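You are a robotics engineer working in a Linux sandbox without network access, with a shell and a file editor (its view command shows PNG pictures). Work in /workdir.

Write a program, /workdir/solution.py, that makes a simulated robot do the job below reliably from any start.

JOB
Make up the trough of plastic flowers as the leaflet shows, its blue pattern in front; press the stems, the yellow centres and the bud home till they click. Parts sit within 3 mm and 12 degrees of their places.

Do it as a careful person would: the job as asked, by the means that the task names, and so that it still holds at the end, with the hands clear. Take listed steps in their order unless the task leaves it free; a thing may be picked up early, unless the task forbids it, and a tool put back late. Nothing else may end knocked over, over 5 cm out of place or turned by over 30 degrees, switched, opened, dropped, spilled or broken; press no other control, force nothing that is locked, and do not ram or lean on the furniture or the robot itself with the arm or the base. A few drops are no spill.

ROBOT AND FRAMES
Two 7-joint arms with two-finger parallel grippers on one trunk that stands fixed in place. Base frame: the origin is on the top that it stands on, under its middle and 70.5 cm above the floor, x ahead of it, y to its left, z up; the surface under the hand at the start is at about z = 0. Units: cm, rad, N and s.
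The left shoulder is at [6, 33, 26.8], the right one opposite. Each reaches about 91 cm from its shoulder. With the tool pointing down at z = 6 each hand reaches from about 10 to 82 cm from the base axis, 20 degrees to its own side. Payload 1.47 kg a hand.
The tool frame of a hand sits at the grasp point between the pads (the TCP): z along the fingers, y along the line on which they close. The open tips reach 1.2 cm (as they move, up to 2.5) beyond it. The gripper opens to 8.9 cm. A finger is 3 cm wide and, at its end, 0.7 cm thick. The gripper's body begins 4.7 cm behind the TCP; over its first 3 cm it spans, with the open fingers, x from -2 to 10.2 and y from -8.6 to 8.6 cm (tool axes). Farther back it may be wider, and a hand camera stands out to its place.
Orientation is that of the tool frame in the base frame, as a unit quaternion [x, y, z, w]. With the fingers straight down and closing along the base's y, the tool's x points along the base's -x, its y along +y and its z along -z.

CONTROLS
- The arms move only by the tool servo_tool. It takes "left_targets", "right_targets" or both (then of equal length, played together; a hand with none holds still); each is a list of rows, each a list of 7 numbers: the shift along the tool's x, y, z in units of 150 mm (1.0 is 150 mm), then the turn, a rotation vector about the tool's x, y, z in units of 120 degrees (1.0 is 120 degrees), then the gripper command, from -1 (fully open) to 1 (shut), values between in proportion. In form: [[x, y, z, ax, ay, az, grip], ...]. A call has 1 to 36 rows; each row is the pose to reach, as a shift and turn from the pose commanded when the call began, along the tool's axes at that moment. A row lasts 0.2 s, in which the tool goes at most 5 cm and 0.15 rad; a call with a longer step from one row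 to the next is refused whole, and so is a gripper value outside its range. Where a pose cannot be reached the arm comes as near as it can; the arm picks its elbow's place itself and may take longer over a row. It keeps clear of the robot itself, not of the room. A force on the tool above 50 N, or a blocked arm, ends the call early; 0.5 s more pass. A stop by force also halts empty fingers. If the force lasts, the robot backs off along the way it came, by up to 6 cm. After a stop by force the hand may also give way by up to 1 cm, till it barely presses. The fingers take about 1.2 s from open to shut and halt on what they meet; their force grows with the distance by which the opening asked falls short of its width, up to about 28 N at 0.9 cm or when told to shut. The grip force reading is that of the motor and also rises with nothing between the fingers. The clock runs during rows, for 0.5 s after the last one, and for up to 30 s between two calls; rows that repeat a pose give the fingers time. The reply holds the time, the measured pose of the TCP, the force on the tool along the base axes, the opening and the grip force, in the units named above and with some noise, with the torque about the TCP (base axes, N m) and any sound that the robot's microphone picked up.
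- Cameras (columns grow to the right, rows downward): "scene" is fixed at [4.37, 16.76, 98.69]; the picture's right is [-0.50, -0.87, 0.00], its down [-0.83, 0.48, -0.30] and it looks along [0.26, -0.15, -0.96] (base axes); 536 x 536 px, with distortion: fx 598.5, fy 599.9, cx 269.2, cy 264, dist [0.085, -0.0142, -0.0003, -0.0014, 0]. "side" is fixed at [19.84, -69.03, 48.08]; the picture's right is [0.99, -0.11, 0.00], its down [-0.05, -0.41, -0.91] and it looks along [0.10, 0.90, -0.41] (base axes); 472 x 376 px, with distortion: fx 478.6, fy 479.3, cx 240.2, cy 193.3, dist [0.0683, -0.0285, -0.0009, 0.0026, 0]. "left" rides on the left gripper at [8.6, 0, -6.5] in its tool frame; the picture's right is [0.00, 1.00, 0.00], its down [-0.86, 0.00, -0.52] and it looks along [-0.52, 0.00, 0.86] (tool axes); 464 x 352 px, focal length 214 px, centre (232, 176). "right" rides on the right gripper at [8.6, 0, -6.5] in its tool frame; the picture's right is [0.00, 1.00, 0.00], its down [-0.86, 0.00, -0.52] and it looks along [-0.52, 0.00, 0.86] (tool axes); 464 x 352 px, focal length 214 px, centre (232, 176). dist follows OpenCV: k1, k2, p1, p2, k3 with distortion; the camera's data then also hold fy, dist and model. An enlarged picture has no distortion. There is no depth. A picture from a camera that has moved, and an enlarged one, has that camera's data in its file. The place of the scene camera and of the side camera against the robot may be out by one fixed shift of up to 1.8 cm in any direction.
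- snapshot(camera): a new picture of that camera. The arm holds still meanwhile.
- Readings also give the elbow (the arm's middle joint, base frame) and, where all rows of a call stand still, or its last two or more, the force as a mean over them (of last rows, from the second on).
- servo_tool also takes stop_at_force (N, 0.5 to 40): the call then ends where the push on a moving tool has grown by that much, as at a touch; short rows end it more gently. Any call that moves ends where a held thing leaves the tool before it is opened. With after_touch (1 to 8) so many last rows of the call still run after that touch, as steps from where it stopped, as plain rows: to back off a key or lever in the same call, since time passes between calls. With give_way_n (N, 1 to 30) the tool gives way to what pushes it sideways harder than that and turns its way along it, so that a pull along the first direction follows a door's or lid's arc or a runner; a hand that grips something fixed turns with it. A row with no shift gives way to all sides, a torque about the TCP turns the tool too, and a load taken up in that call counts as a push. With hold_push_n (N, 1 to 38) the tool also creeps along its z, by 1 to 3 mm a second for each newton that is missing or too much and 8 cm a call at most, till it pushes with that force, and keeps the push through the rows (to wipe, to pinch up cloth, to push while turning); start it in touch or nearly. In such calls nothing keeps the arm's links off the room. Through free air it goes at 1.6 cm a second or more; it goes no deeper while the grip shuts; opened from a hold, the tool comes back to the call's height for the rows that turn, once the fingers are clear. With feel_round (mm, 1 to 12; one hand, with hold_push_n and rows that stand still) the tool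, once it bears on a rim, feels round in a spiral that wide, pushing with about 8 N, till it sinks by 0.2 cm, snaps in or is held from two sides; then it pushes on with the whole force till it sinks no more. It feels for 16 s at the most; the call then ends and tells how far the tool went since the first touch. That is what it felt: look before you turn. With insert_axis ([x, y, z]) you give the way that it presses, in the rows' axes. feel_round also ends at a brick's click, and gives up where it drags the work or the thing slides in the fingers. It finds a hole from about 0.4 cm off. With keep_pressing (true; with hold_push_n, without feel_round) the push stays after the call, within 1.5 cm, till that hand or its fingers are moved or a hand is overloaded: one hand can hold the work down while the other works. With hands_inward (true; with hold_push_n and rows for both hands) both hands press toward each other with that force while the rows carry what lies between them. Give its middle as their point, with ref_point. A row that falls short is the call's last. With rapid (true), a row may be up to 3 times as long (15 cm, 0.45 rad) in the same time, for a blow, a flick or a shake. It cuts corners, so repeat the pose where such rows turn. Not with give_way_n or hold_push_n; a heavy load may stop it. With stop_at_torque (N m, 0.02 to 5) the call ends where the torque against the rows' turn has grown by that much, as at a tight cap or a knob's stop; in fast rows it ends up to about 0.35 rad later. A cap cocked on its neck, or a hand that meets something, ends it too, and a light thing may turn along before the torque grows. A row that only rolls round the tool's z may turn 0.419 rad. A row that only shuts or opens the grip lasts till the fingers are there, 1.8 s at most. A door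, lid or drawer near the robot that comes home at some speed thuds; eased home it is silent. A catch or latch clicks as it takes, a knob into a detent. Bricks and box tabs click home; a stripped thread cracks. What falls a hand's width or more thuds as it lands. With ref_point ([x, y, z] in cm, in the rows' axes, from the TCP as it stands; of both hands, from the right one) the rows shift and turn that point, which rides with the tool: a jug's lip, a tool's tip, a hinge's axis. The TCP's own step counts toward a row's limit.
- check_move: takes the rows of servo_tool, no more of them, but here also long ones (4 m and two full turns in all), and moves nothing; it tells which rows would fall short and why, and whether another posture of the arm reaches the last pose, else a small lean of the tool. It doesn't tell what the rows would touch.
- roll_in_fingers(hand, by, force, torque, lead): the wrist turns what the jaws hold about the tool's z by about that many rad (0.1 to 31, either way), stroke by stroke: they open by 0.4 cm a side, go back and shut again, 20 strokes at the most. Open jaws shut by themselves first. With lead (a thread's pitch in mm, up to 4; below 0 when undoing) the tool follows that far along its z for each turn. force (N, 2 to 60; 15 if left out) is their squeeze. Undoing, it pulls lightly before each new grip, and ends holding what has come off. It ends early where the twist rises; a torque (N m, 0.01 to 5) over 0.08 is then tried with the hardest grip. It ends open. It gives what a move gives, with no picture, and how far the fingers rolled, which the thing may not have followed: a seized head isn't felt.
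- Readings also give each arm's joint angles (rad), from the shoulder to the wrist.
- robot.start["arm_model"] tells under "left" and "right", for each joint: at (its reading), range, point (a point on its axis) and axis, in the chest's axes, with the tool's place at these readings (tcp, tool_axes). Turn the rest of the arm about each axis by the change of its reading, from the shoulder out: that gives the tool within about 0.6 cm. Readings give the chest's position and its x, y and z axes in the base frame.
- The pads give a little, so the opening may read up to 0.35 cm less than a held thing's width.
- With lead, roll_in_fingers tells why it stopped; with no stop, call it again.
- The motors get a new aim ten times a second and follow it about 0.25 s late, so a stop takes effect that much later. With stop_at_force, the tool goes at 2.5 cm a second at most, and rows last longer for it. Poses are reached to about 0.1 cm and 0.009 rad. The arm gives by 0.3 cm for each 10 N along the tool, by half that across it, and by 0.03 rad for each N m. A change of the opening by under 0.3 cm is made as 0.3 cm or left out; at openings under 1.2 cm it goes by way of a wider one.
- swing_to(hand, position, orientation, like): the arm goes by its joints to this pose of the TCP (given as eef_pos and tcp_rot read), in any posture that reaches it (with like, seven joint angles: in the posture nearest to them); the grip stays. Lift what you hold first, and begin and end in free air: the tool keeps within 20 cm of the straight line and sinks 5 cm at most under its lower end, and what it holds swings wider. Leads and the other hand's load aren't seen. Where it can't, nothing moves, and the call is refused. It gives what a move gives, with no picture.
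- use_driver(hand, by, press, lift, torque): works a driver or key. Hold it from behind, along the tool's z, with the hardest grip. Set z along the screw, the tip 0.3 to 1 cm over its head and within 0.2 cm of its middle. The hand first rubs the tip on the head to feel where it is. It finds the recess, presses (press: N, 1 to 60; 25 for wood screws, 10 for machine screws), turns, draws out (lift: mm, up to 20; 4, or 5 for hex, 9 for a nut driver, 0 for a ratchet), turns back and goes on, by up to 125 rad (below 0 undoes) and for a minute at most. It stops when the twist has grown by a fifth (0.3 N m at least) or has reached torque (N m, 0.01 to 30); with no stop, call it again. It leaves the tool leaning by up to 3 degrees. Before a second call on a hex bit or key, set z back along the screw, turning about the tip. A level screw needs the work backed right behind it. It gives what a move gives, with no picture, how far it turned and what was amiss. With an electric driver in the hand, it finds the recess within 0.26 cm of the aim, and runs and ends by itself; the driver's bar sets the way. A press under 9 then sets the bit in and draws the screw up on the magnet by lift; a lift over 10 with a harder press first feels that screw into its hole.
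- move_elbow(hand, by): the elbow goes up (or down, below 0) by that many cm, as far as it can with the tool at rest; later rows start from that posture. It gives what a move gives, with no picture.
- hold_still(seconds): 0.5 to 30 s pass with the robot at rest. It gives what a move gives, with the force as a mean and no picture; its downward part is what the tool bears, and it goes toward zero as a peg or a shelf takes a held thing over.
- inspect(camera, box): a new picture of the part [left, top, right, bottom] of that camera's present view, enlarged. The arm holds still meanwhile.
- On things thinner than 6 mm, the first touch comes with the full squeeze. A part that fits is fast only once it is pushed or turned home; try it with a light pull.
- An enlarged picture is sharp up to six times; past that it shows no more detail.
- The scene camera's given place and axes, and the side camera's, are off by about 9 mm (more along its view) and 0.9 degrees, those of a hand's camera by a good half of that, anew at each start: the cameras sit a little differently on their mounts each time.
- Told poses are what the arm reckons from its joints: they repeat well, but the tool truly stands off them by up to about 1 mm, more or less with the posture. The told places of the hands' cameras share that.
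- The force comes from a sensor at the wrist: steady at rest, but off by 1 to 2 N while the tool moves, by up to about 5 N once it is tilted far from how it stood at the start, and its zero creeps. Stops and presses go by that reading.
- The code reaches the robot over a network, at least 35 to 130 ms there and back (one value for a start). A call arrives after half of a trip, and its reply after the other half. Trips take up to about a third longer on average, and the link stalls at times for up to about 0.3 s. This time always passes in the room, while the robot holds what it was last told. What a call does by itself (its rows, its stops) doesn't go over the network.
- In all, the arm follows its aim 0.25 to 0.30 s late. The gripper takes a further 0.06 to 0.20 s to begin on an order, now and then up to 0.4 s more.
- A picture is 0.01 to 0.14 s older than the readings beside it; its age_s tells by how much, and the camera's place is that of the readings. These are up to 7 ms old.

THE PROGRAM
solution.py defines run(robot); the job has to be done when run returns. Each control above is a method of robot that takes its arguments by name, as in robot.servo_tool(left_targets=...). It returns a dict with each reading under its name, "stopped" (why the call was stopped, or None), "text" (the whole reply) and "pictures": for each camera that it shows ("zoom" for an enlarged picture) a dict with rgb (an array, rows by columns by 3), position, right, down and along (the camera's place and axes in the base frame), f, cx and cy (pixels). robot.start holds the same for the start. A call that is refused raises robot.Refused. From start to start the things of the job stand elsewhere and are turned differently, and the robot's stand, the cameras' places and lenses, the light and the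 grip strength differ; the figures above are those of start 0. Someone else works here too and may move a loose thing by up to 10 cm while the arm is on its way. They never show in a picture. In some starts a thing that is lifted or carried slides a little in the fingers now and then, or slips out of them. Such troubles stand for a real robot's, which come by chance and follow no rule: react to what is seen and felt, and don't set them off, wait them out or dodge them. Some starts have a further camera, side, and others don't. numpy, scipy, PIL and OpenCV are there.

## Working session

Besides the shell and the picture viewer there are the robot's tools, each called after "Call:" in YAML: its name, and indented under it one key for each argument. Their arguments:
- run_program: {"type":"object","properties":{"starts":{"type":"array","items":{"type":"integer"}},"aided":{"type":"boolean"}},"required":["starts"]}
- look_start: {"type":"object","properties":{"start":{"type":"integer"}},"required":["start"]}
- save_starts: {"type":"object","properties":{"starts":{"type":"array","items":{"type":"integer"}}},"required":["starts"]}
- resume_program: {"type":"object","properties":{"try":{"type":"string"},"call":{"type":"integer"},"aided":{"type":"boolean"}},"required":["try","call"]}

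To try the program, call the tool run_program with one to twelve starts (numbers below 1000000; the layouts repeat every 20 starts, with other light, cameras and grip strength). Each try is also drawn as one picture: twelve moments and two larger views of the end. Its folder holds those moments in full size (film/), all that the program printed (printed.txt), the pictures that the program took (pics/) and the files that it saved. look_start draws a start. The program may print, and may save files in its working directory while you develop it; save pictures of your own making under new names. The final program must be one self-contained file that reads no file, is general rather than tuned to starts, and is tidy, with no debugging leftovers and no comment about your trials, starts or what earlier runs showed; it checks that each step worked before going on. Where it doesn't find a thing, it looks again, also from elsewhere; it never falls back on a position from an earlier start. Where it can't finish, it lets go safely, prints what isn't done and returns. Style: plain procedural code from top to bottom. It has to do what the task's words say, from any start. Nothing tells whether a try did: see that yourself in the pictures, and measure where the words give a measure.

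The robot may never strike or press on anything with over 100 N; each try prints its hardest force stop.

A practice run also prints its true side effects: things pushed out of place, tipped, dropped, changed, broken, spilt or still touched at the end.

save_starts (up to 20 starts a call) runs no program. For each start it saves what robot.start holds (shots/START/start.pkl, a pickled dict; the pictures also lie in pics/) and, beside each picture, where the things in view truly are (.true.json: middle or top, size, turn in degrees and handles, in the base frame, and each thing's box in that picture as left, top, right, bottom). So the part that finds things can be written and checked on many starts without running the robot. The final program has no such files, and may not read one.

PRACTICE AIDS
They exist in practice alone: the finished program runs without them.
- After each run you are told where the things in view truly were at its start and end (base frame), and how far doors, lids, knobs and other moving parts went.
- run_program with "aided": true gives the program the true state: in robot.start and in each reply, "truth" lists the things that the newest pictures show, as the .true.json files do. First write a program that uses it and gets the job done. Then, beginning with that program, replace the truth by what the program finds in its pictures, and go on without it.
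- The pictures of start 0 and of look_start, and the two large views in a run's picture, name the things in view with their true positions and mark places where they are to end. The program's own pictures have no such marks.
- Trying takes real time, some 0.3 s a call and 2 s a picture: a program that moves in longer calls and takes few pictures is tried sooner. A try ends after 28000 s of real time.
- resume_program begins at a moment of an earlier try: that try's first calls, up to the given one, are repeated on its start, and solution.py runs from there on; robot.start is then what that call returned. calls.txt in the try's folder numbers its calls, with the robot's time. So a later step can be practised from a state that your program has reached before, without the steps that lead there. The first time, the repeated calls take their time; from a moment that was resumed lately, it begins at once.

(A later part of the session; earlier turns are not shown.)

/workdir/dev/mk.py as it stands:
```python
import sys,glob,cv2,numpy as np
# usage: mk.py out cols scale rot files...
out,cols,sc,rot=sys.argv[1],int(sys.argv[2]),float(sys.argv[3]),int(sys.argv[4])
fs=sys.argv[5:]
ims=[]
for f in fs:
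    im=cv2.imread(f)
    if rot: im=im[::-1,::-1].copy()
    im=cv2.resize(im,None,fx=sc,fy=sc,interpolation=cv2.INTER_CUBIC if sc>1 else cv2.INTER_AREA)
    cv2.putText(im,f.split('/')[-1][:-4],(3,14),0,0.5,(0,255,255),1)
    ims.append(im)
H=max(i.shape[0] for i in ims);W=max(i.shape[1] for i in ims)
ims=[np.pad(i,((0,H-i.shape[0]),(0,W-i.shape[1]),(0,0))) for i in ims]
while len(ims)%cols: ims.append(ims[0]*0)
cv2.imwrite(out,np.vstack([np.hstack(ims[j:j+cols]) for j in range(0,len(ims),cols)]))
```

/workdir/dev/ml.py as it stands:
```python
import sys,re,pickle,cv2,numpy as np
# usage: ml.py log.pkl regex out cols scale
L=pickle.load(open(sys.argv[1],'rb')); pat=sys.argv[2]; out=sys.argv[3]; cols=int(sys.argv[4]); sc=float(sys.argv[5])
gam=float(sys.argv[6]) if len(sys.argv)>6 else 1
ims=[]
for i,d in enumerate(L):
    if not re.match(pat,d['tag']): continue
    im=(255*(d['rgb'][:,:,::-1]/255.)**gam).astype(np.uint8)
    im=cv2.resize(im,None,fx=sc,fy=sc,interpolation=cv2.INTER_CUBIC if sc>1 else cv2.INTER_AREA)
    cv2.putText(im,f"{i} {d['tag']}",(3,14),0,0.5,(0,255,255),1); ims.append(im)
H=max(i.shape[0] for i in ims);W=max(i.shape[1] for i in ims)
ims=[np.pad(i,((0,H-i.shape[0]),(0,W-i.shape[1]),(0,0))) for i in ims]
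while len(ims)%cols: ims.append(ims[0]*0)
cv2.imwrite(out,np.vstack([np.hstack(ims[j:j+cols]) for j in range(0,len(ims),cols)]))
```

Call:
run_program:
  starts: [0]

```text
start 0: the program crashed; ended at 63 s after 34 calls; force stops 0; side effects: fl stem2 is still touched; picture: runs/009_start0/film.png
truly, at the start (base frame, cm): white flower trough middle [30.5, 8.0, 4.2], turned -90.0 degrees; leaf pair middle [26.8, 32.0, 1.7], turned -34.0 degrees; green calyx middle [17.7, 18.4, 0.6], turned -109.0 degrees; large red petal cup middle [19.7, -15.1, 2.0], turned 63.0 degrees; small red petal cup middle [17.5, -5.8, 1.1], turned -162.0 degrees; leaf pair middle [33.5, 30.5, 1.7], turned -90.0 degrees; green calyx middle [38.6, 14.6, 1.4], turned 44.0 degrees; large pink petal cup middle [33.5, -14.8, 2.0], turned -90.0 degrees; small pink petal cup middle [36.1, -8.1, 1.8], turned -5.0 degrees; leaf pair middle [42.5, 30.5, 1.7], turned -90.0 degrees; green calyx middle [44.1, 20.6, 1.4], turned -63.0 degrees; large orange petal cup middle [43.4, -17.5, 2.0], turned 9.0 degrees; small orange petal cup middle [44.3, -4.6, 1.8], turned 23.0 degrees; short green stem middle [44.0, 10.5, 6.7], turned 0.0 degrees; yellow flower centre middle [16.3, 27.9, 0.8], turned -163.0 degrees; long green stem middle [44.0, 5.5, 9.7], turned 0.0 degrees
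truly, at the end (base frame, cm): white flower trough middle [30.5, 8.0, 4.2], turned -90.0 degrees; leaf pair middle [26.8, 32.0, 1.7], turned -34.0 degrees; green calyx middle [17.7, 18.4, 0.6], turned -109.0 degrees; large red petal cup middle [19.7, -15.1, 2.0], turned 63.0 degrees; small red petal cup middle [17.5, -5.8, 1.1], turned -162.0 degrees; leaf pair middle [33.5, 30.5, 1.7], turned -90.0 degrees; green calyx middle [38.6, 14.6, 1.4], turned 44.0 degrees; large pink petal cup middle [33.5, -14.8, 2.0], turned -90.0 degrees; small pink petal cup middle [36.1, -8.1, 1.8], turned -5.0 degrees; leaf pair middle [42.5, 30.5, 1.7], turned -90.0 degrees; green calyx middle [44.1, 20.6, 1.4], turned -63.0 degrees; large orange petal cup middle [43.4, -17.5, 2.0], turned 9.0 degrees; small orange petal cup middle [44.3, -4.6, 1.8], turned 23.0 degrees; short green stem middle [44.0, 10.5, 6.7], turned 0.0 degrees; yellow flower centre middle [16.3, 27.9, 0.8], turned -163.0 degrees; long green stem middle [30.6, 8.1, 24.6], turned 0.0 degrees
 73 N', 'stops so far: 5', 'stopped in row 9 (left hand): the arm was blocked (forearm on something outside); the commanded pose is now the measured one']
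 t 40.3 [23.89, 23.88, 21.16] F [0.0, 0.0, -0.1] T [0.01, 0.0, 0.0] gap 4.0 0.1 None ['hardest press of base, trunk or arm so far: 73 N', 'stops so far: 5']
STOP left stopped in row 3 (left hand): the arm was blocked (forearm on something outside); the commanded pose is now the measured one
short left [22. 24.  6.] 180 0.0 14.019065589403596 st position: [0.01, -0.01, 26.8]
chest axes: [[1.0, 0.0, 0.0001], [0.0, 1.0, 0.0002], [-0.0001, -0.0002, 1.0]]
hardest press of base, trunk or arm so far: 73 N
stops so far: 6
stopped in row 3 (left hand): the arm was blocked (forearm on something outside); the commanded pose is now the measured one
short left [30. 20. 32.] 270 0.0 0.25553864678361127  [-13.19, -42.59, 47.4]
left joints allow a turn about the tool's z of: [6.283, -1.745]
the left forearm leant on something, up to 13 N
chest position: [0.01, -0.01, 26.8]
chest axes: [[1.0, 0.0, 0.0], [0.0, 1.0, 0.0], [0.0, 0.0, 1.0]]
hardest press of base, trunk or arm so far: 73 N
stops so far: 6
grip t 55.5 [43.95, 5.41, 15.57] F [-0.3, -0.1, 0.3] T [0.02, -0.05, 0.0] gap 0.84 28.0 None ['hardest press of base, trunk or arm so far: 73 N', 'stops so far: 6']
lift t 58.1 [44.02, 5.42, 20.64] F [-0.2, -0.1, -0.3] T [0.02, -0.03, 0.0] gap 0.84 27.3 None ['hardest press of base, trunk or arm so far: 73 N', 'stops so far: 6']
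Traceback (most recent call last):
  File "solution.py", line 121, in run
    for zz in (zt-ln+1.5,zt-ln+4.5,zt-6): shot(name,L,[30.5,ty,zz],2); shot(name,Rr,[30.5,ty,zz],2)
                                                                       ~~~~^^^^^^^^^^^^^^^^^^^^^^^^
  File "solution.py", line 53, in shot
    keep(tag, zoom(hand, P, half), hand)
              ~~~~^^^^^^^^^^^^^^^
  File "solution.py", line 41, in zoom
    return note(S['robot'].inspect(camera=hand, box=box))['pictures']['zoom']
                ~~~~~~~~~~~~~~~~~~^^^^^^^^^^^^^^^^^^^^^^
Refused: -35 is not a number from 0 to 352
```

```bash
cd /workdir; d=$(ls -d runs/* | tail -1); echo $d; cat $d/printed.txt;  python3 dev/ml.py $d/log.pkl '.*' dev/v.png 6 0.7 0.8
```

```text
runs/009_start0
STOP left stopped in row 2 (left hand): the arm was blocked (forearm on something outside); the commanded pose is now the measured one
short left [22. 24.  5.] 180 0.0 17.063217750471335 up to 58 N
chest position: [0.01, -0.01, 26.8]
chest axes: [[1.0, 0.0, 0.0], [0.0, 1.0, 0.0], [0.0, 0.0, 1.0]]
hardest press of base, trunk or arm so far: 55 N
stops so far: 1
stopped in row 2 (left hand): the arm was blocked (forearm on something outside); the commanded pose is now the measured one
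touch 2.42 t 31.9 [22.86, 24.04, 20.64] F [-0.4, -0.1, 0.0] T [0.01, -0.06, -0.01] gap 0.0 21.9 stopped in row 24 (left hand): the arm was blocked (forearm on something outside); the commanded pose is now the measured one ['the left forearm leant on something, up to 58 N', 'hardest press of base, trunk or arm so far: 57 N', 'stops so far: 2', 'stopped in row 24 (left hand): the arm was blocked (forearm on something outside); the commanded pose is now the measured one']
 t 33.0 [22.86, 24.04, 20.64] F [-0.3, -0.1, 0.1] T [0.01, -0.05, 0.0] gap 0.0 22.2 None ['the left forearm leant on something, up to 11 N', 'hardest press of base, trunk or arm so far: 57 N', 'stops so far: 2']
STOP left stopped in row 2 (left hand): the arm was blocked (forearm on something outside); the commanded pose is now the measured one
short left [22. 24.  6.] 180 0.0 15.646859109738289 up to 77 N
chest position: [0.01, -0.01, 26.8]
chest axes: [[1.0, 0.0, 0.0], [0.0, 1.0, 0.0], [0.0, 0.0, 1.0]]
hardest press of base, trunk or arm so far: 73 N
stops so far: 3
stopped in row 2 (left hand): the arm was blocked (forearm on something outside); the commanded pose is now the measured one
STOP left stopped in row 3 (left hand): the arm was blocked (forearm on something outside); the commanded pose is now the measured one
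short left [22. 24.  5.] 180 0.0 15.213050318723068 st position: [0.01, -0.01, 26.8]
chest axes: [[1.0, 0.0, 0.0001], [0.0, 1.0, 0.0001], [-0.0001, -0.0001, 1.0]]
hardest press of base, trunk or arm so far: 73 N
stops so far: 4
stopped in row 3 (left hand): the arm was blocked (forearm on something outside); the commanded pose is now the measured one
touch 2.38 t 39.1 [23.89, 23.88, 21.17] F [-0.1, -0.1, 0.0] T [0.01, 0.0, 0.0] gap 4.0 0.1 stopped in row 9 (left hand): the arm was blocked (forearm on something outside); the commanded pose is now the measured one ['the left forearm leant on something, up to 57 N', 'hardest press of base, trunk or arm so far: 73 N', 'stops so far: 5', 'stopped in row 9 (left hand): the arm was blocked (forearm on something outside); the commanded pose is now the measured one']
 t 40.3 [23.89, 23.88, 21.16] F [0.0, 0.0, -0.1] T [0.01, 0.0, 0.0] gap 4.0 0.1 None ['hardest press of base, trunk or arm so far: 73 N', 'stops so far: 5']
STOP left stopped in row 3 (left hand): the arm was blocked (forearm on something outside); the commanded pose is now the measured one
short left [22. 24.  6.] 180 0.0 14.019065589403596 st position: [0.01, -0.01, 26.8]
chest axes: [[1.0, 0.0, 0.0001], [0.0, 1.0, 0.0002], [-0.0001, -0.0002, 1.0]]
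hardest press of base, trunk or arm so far: 73 N
stops so far: 6
stopped in row 3 (left hand): the arm was blocked (forearm on something outside); the commanded pose is now the measured one
short left [30. 20. 32.] 270 0.0 0.25553864678361127  [-13.19, -42.59, 47.4]
left joints allow a turn about the tool's z of: [6.283, -1.745]
the left forearm leant on something, up to 13 N
chest position: [0.01, -0.01, 26.8]
chest axes: [[1.0, 0.0, 0.0], [0.0, 1.0, 0.0], [0.0, 0.0, 1.0]]
hardest press of base, trunk or arm so far: 73 N
stops so far: 6
grip t 55.5 [43.95, 5.41, 15.57] F [-0.3, -0.1, 0.3] T [0.02, -0.05, 0.0] gap 0.84 28.0 None ['hardest press of base, trunk or arm so far: 73 N', 'stops so far: 6']
lift t 58.1 [44.02, 5.42, 20.64] F [-0.2, -0.1, -0.3] T [0.02, -0.03, 0.0] gap 0.84 27.3 None ['hardest press of base, trunk or arm so far: 73 N', 'stops so far: 6']
Traceback (most recent call last):
  File "solution.py", line 121, in run
    for zz in (zt-ln+1.5,zt-ln+4.5,zt-6): shot(name,L,[30.5,ty,zz],2); shot(name,Rr,[30.5,ty,zz],2)
                                                                       ~~~~^^^^^^^^^^^^^^^^^^^^^^^^
  File "solution.py", line 53, in shot
    keep(tag, zoom(hand, P, half), hand)
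              ~~~~^^^^^^^^^^^^^^^
  File "solution.py", line 41, in zoom
    return note(S['robot'].inspect(camera=hand, box=box))['pictures']['zoom']
                ~~~~~~~~~~~~~~~~~~^^^^^^^^^^^^^^^^^^^^^^
Refused: -35 is not a number from 0 to 352Traceback (most recent call last):
  File "/workdir/dev/ml.py", line 3, in <module>
    L=pickle.load(open(sys.argv[1],'rb')); pat=sys.argv[2]; out=sys.argv[3]; cols=int(sys.argv[4]); sc=float(sys.argv[5])
                  ~~~~^^^^^^^^^^^^^^^^^^
FileNotFoundError: [Errno 2] No such file or directory: 'runs/009_start0/log.pkl'
```

View /workdir/dev/v.png

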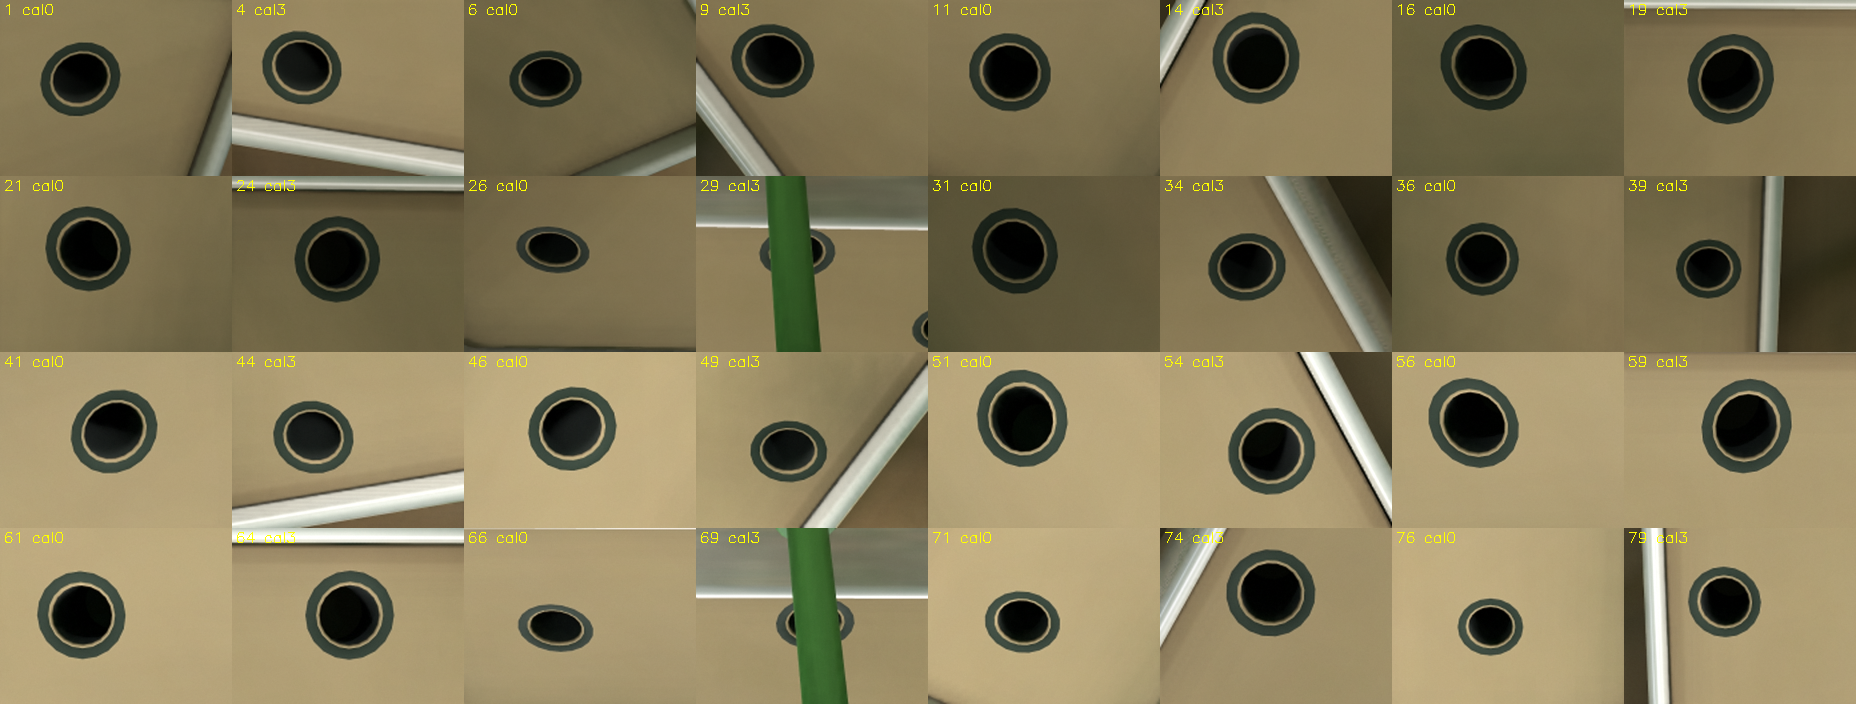

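View /workdir/runs/009_start0/film.png

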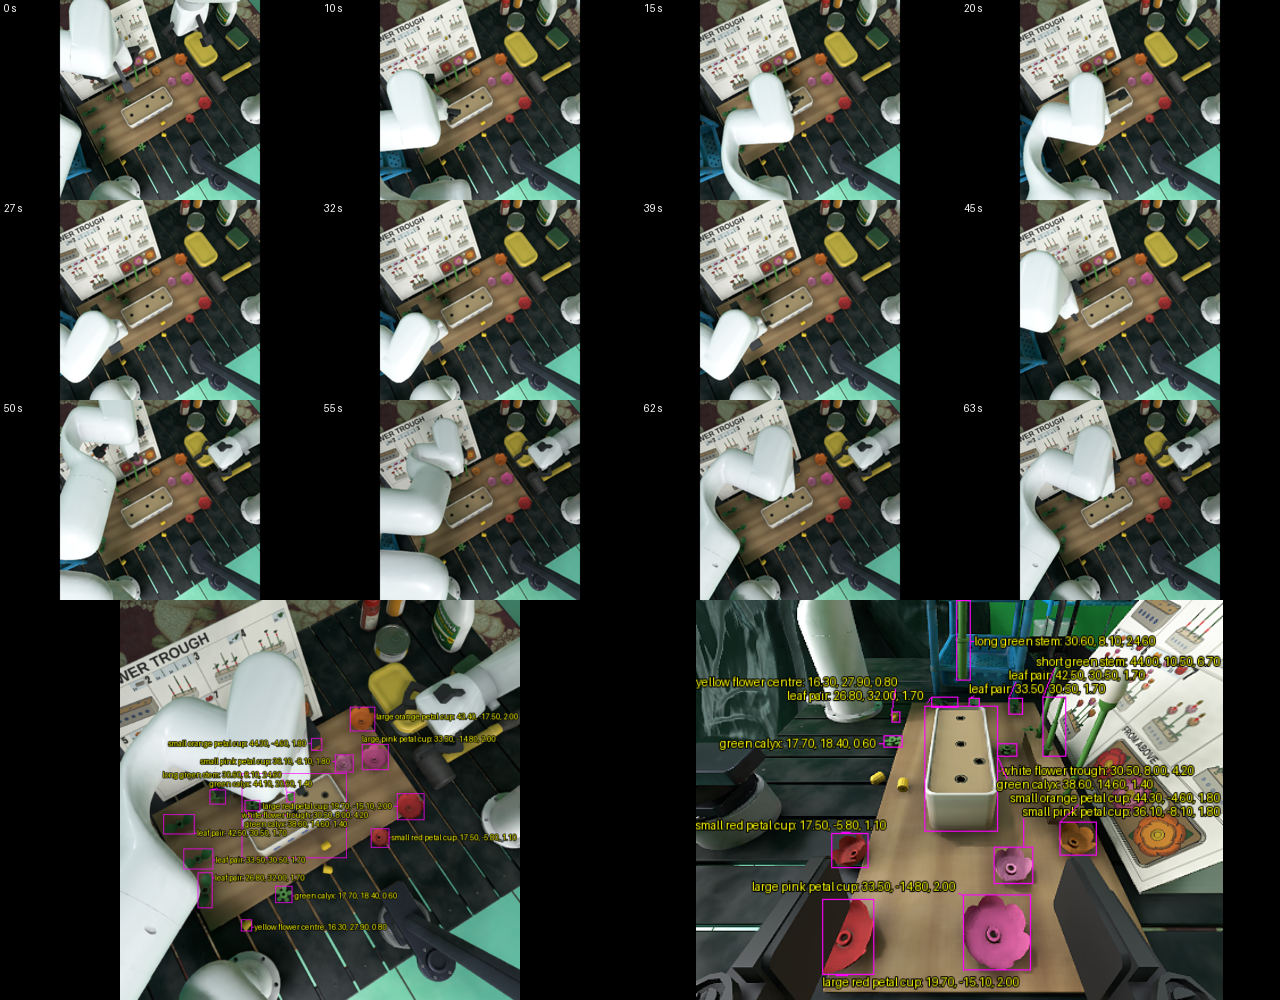

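```bash
cd /workdir; cat runs/009_start0/calls.txt | head -20; python3 dev/mk.py dev/v.png 3 1.2 0 $(ls runs/009_start0/pics/*.png | tail -n +5)
```

```text
1 4.5 s servo_tool
2 9.8 s servo_tool
3 11.8 s servo_tool
4 14.7 s servo_tool
5 14.9 s snapshot
6 15.0 s inspect
7 19.7 s servo_tool
8 19.8 s snapshot
9 20.0 s inspect
10 23.7 s servo_tool
11 26.5 s servo_tool
12 31.9 s servo_tool
13 33.0 s hold_still
14 34.8 s servo_tool
15 35.9 s servo_tool
16 39.1 s servo_tool
17 40.3 s hold_still
18 41.3 s servo_tool
19 45.0 s servo_tool
20 47.7 s servo_tool
```

View /workdir/dev/v.png

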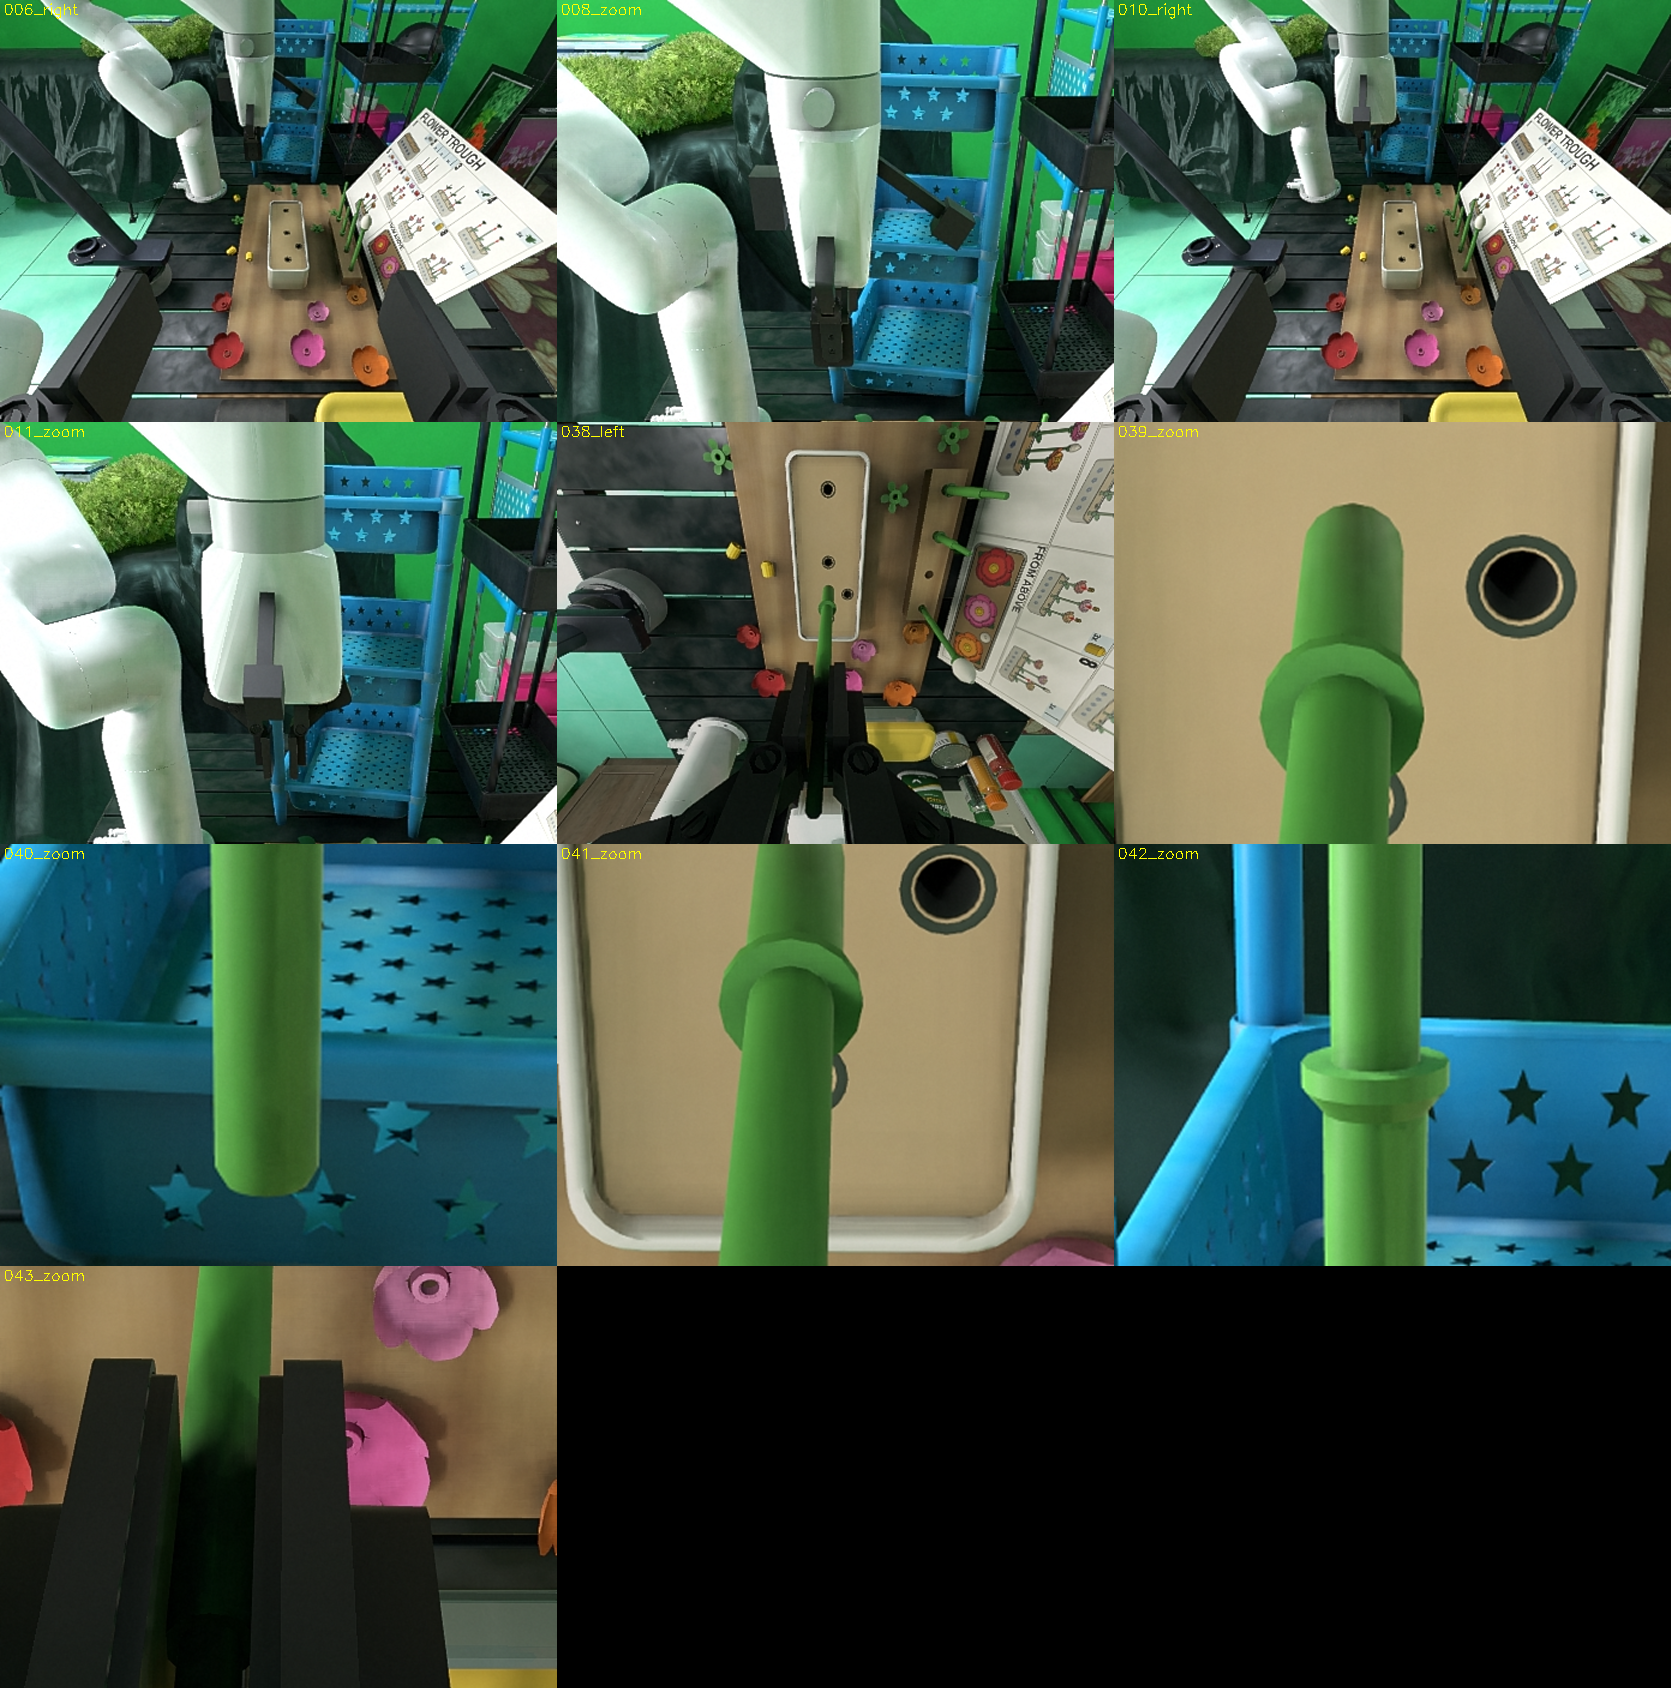

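```bash
cd /workdir; cat > dev/kin0.py <<'E'
import pickle,numpy as np,cv2
from scipy.spatial.transform import Rotation as Rot
np.set_printoptions(precision=3,suppress=True,linewidth=200)
def chain(m,q):
    T=np.eye(4);out=[]
    for a,p,d in zip(m['axis'],m['point'],np.array(q)-m['at']):
        a=np.array(a)/np.linalg.norm(a);R=Rot.from_rotvec(a*d).as_matrix();E=np.eye(4);E[:3,:3]=R;E[:3,3]=p-R@p
        T=T@E;out.append(T)
    return out
def projd(pic,P):
    d=np.asarray(P,float)-pic['position'];z=d@pic['along'];x=d@pic['right']/z;y=d@pic['down']/z
    k=pic.get('dist',[0]*5);r=x*x+y*y;s=1+k[0]*r+k[1]*r*r
    return np.stack([pic['cx']+pic['f']*x*s,pic['cy']+pic['f']*y*s],-1),z
def skel(m,q):
    T=chain(m,q)
    P=[T[i][:3,:3]@m['point'][i]+T[i][:3,3]+[0,0,26.8] for i in range(7)]
    A=[T[i][:3,:3]@m['axis'][i] for i in range(7)]
    return P,A,T[6][:3,:3]@m['tcp']+T[6][:3,3]+[0,0,26.8]
if __name__=='__main__':
    s=pickle.load(open('shots/0/start.pkl','rb'))
    for h in('left','right'):
        P,A,t=skel(s['arm_model'][h],np.zeros(7)); print(h); print(np.c_[np.array(P),np.array(A)],t)
    L=pickle.load(open('runs/008_start0/log.pkl','rb'))
    for d in L[::10]:
        h=d['hand'];print(skel(s['arm_model'][h],d['read'][h+'_joint angles'])[2]-d['read'][h+'_eef_pos'])
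    ims=[]
    for i,c in((4,'side'),(0,'side'),(3,'side'),(2,'side'),(11,'scene'),(4,'scene'),(2,'scene'),(17,'side')):
        s=pickle.load(open(f'shots/{i}/start.pkl','rb'));pic=s['pictures'][c];im=cv2.resize(pic['rgb'][:,:,::-1],None,fx=1.2,fy=1.2).copy()
        for h in('left','right'):
            P,A,t=skel(s['arm_model'][h],s[h+'_joint angles'])
            u,z=projd(pic,np.array(P+[t]))
            if z.min()<5: continue
            cv2.polylines(im,[(u*1.2).astype(np.int32)],False,(0,0,255),1)
            for k in(1,3,5):
                u,z=projd(pic,np.array([P[k],P[k]+10*A[k]]));cv2.polylines(im,[(u*1.2).astype(np.int32)],False,(255,0,0),1)
        ims.append(np.pad(im,((0,650-im.shape[0]),(0,650-im.shape[1]),(0,0))))
    cv2.imwrite('dev/v.png',np.vstack([np.hstack(ims[:3]),np.hstack(ims[3:6])]))
E
python3 dev/kin0.py
```

```text
left
[[  6.     33.     26.8     0.      0.     -1.   ]
 [  6.     33.     26.8     0.      1.     -0.   ]
 [  6.002  32.999  56.098  -0.     -0.     -1.   ]
 [ 11.256  33.003  56.101   0.      1.      0.   ]
 [  3.503  33.001  90.351   0.      0.     -1.   ]
 [  3.503  33.001  90.351   0.      1.      0.   ]
 [ -4.094  33.002 100.051  -0.      0.     -1.   ]] [ -4.09   33.001 115.031]
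right
[[  6.    -33.     26.8     0.      0.      1.   ]
 [  6.    -33.     26.8     0.      1.      0.   ]
 [  6.    -33.002  56.109   0.     -0.      1.   ]
 [ 11.252 -32.994  56.105   0.      1.      0.   ]
 [  3.504 -32.999  90.356   0.     -0.      1.   ]
 [  3.504 -32.999  90.356   0.      1.      0.   ]
 [ -4.094 -33.003 100.063   0.     -0.      1.   ]] [ -4.096 -33.008 115.043]
[0.045 0.008 0.019]
[-0.028  0.006 -0.02 ]
[ 0.013  0.019 -0.047]
[ 0.    -0.036  0.038]
[-0.028  0.012 -0.057]
[-0.08   0.015 -0.015]
[ 0.035 -0.038 -0.019]
[ 0.021  0.004 -0.028]
[-0.025 -0.022  0.007]
[-0.025 -0.022  0.007]
[-0.025 -0.022  0.007]
```

View /workdir/dev/v.png

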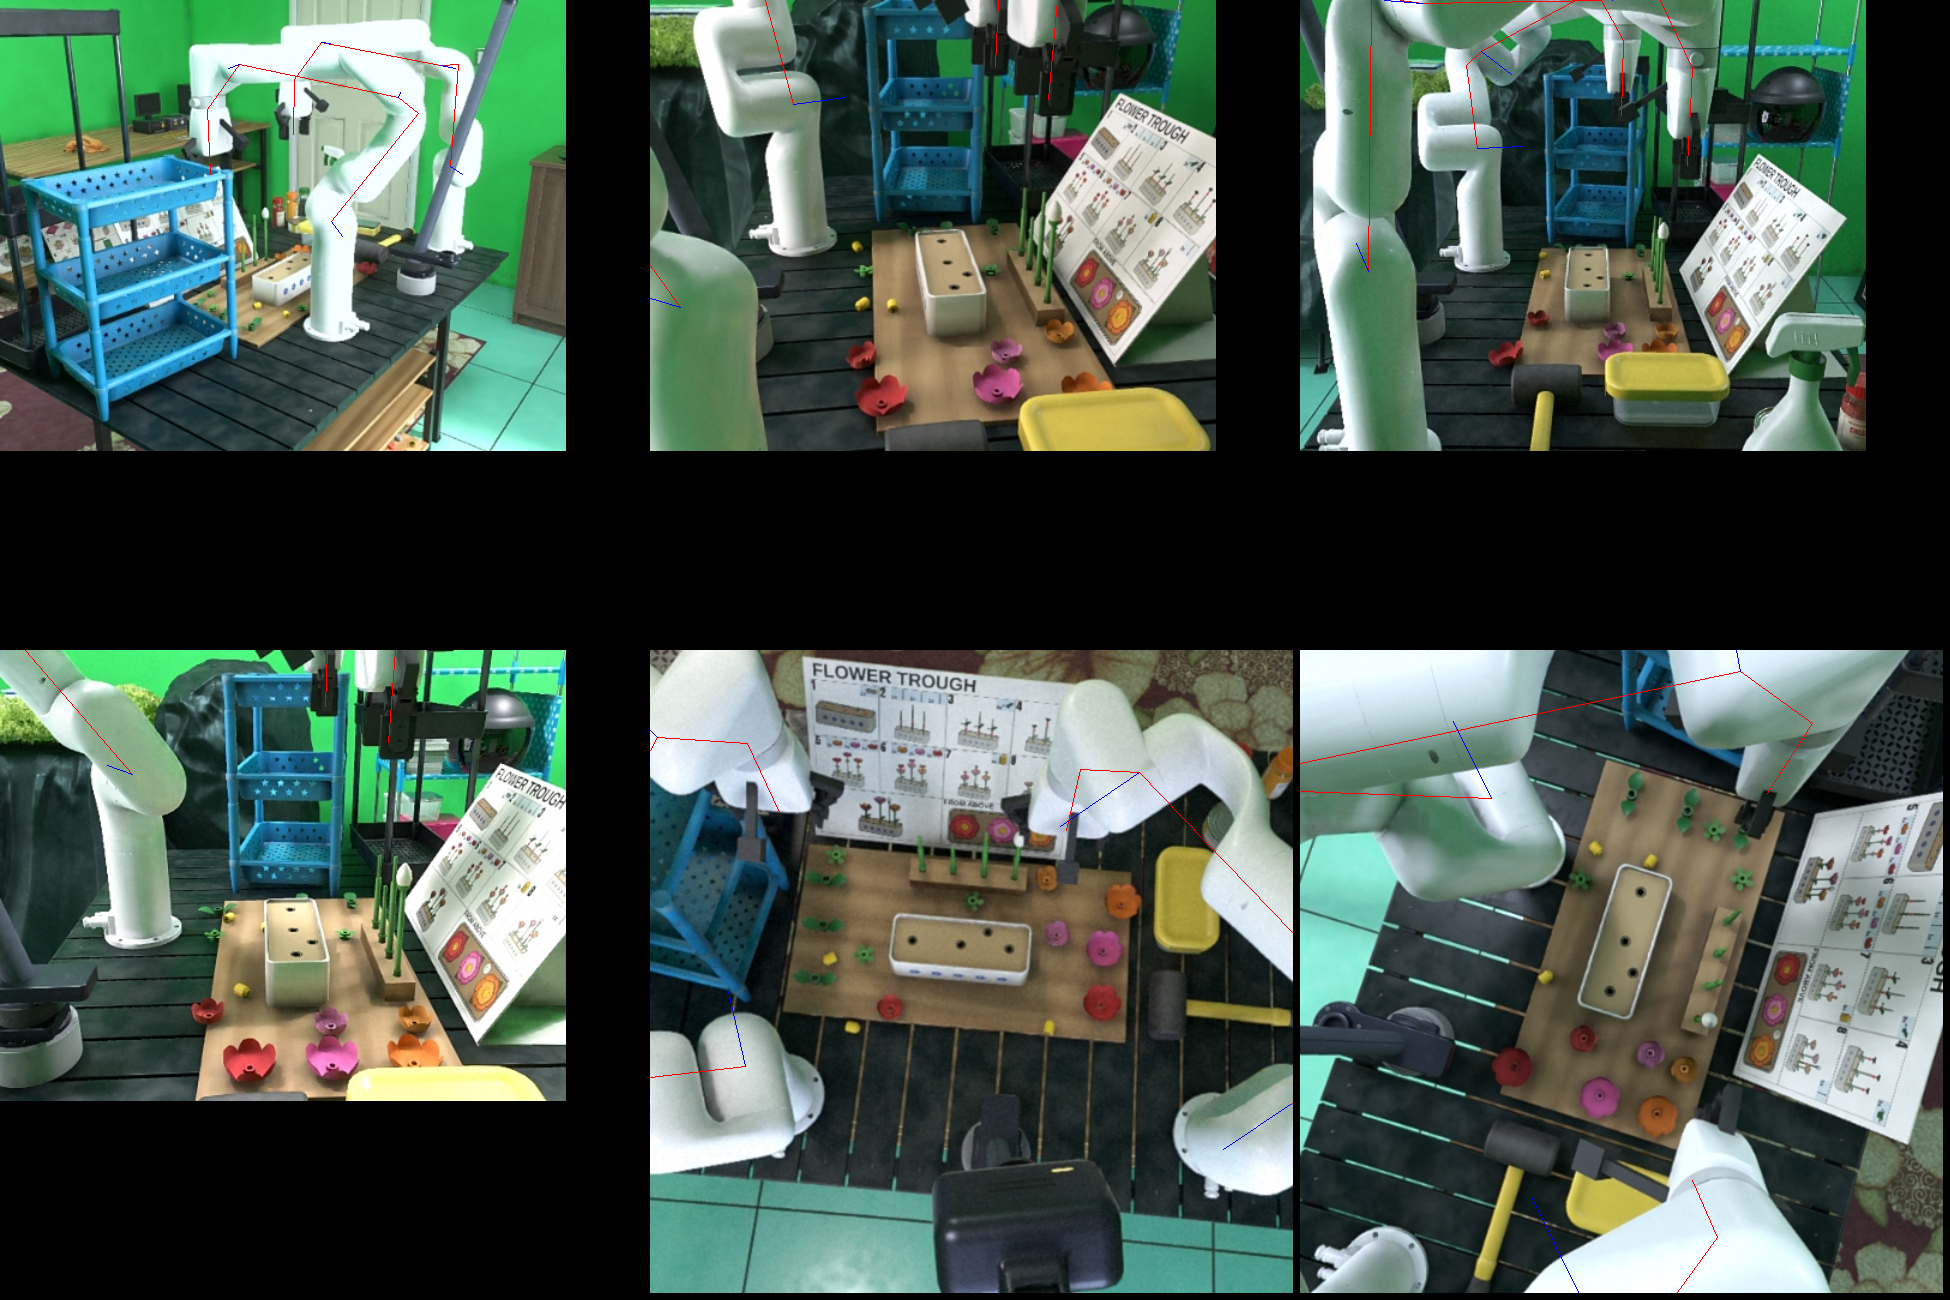

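```bash
cd /workdir; cat > dev/rect.py <<'E'
import pickle,json,numpy as np,cv2,sys
sys.path.insert(0,'dev')
from kin0 import projd
from scipy.spatial.transform import Rotation as Rot
CAL={'left':([-0.137,0.599,-0.192],[-0.289,0.195,-0.317]),'right':([-0.548,0.447,0.88],[-0.203,-0.086,-0.054])}
a=np.radians(31.15);s,c=np.sin(a),np.cos(a)
M=np.array([[0,1,0],[-c,0,-s],[-s,0,c]]).T
def fix(d,hand=None):
    t,w=CAL[hand or d['hand']];R=np.array([d['right'],d['down'],d['along']]).T
    d=dict(d);d['position']=np.array(d['position'])+R@M.T@t;R=R@Rot.from_rotvec(np.radians(w)).as_matrix()
    d['right'],d['down'],d['along']=R.T;return d
def load(f,hand):
    d=json.load(open(f[:-4]+'.json'));d['rgb']=cv2.imread(f)[:,:,::-1];return fix(d,hand)
def rect(pic,O,U,V,ur,vr,k,grid=5):
    u=np.arange(ur[0],ur[1],1/k*np.sign(ur[1]-ur[0]));v=np.arange(vr[0],vr[1],1/k*np.sign(vr[1]-vr[0]))
    P=np.array(O)+u[None,:,None]*np.array(U)+v[:,None,None]*np.array(V)
    x,z=projd(pic,P);x[z<1]=-9
    im=cv2.remap(np.ascontiguousarray(pic['rgb'][:,:,::-1]),x.astype(np.float32)-0.5,None,cv2.INTER_LINEAR)
    for g in np.arange(-100,101,grid):
        i=int(round((g-ur[0])*k*np.sign(ur[1]-ur[0])));j=int(round((g-vr[0])*k*np.sign(vr[1]-vr[0])))
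        if 0<=i<im.shape[1]: im[:,i]=im[:,i]*0.6+np.array([0,100,100]);cv2.putText(im,f'{g:g}',(i+1,10),0,0.35,(0,255,255))
        if 0<=j<im.shape[0]: im[j]=im[j]*0.6+np.array([0,100,100]);cv2.putText(im,f'{g:g}',(1,j-1),0,0.35,(0,255,255))
    return im
if __name__=='__main__':
    ims=[]
    for i,(x0,y0) in((11,(30.5,8)),(1,(30.5,18)),(15,(25.5,8))):
        s=pickle.load(open(f'shots/{i}/start.pkl','rb'))
        ims.append(rect(s['pictures']['scene'],[x0,y0,0.4],[0,1,0],[1,0,0],(65,-60),(45,-40),7))
    p=load('runs/009_start0/pics/006_right.png','right')
    ims.append(cv2.resize(rect(p,[30.5,43,0],[1,0,0],[0,0,1],(-40,60),(62,-6),8.75),ims[0].shape[1::-1]))
    cv2.imwrite('dev/v.png',np.vstack([np.hstack(ims[:2]),np.hstack(ims[2:])]))
E
python3 dev/rect.py
```

```text
(no output)
```

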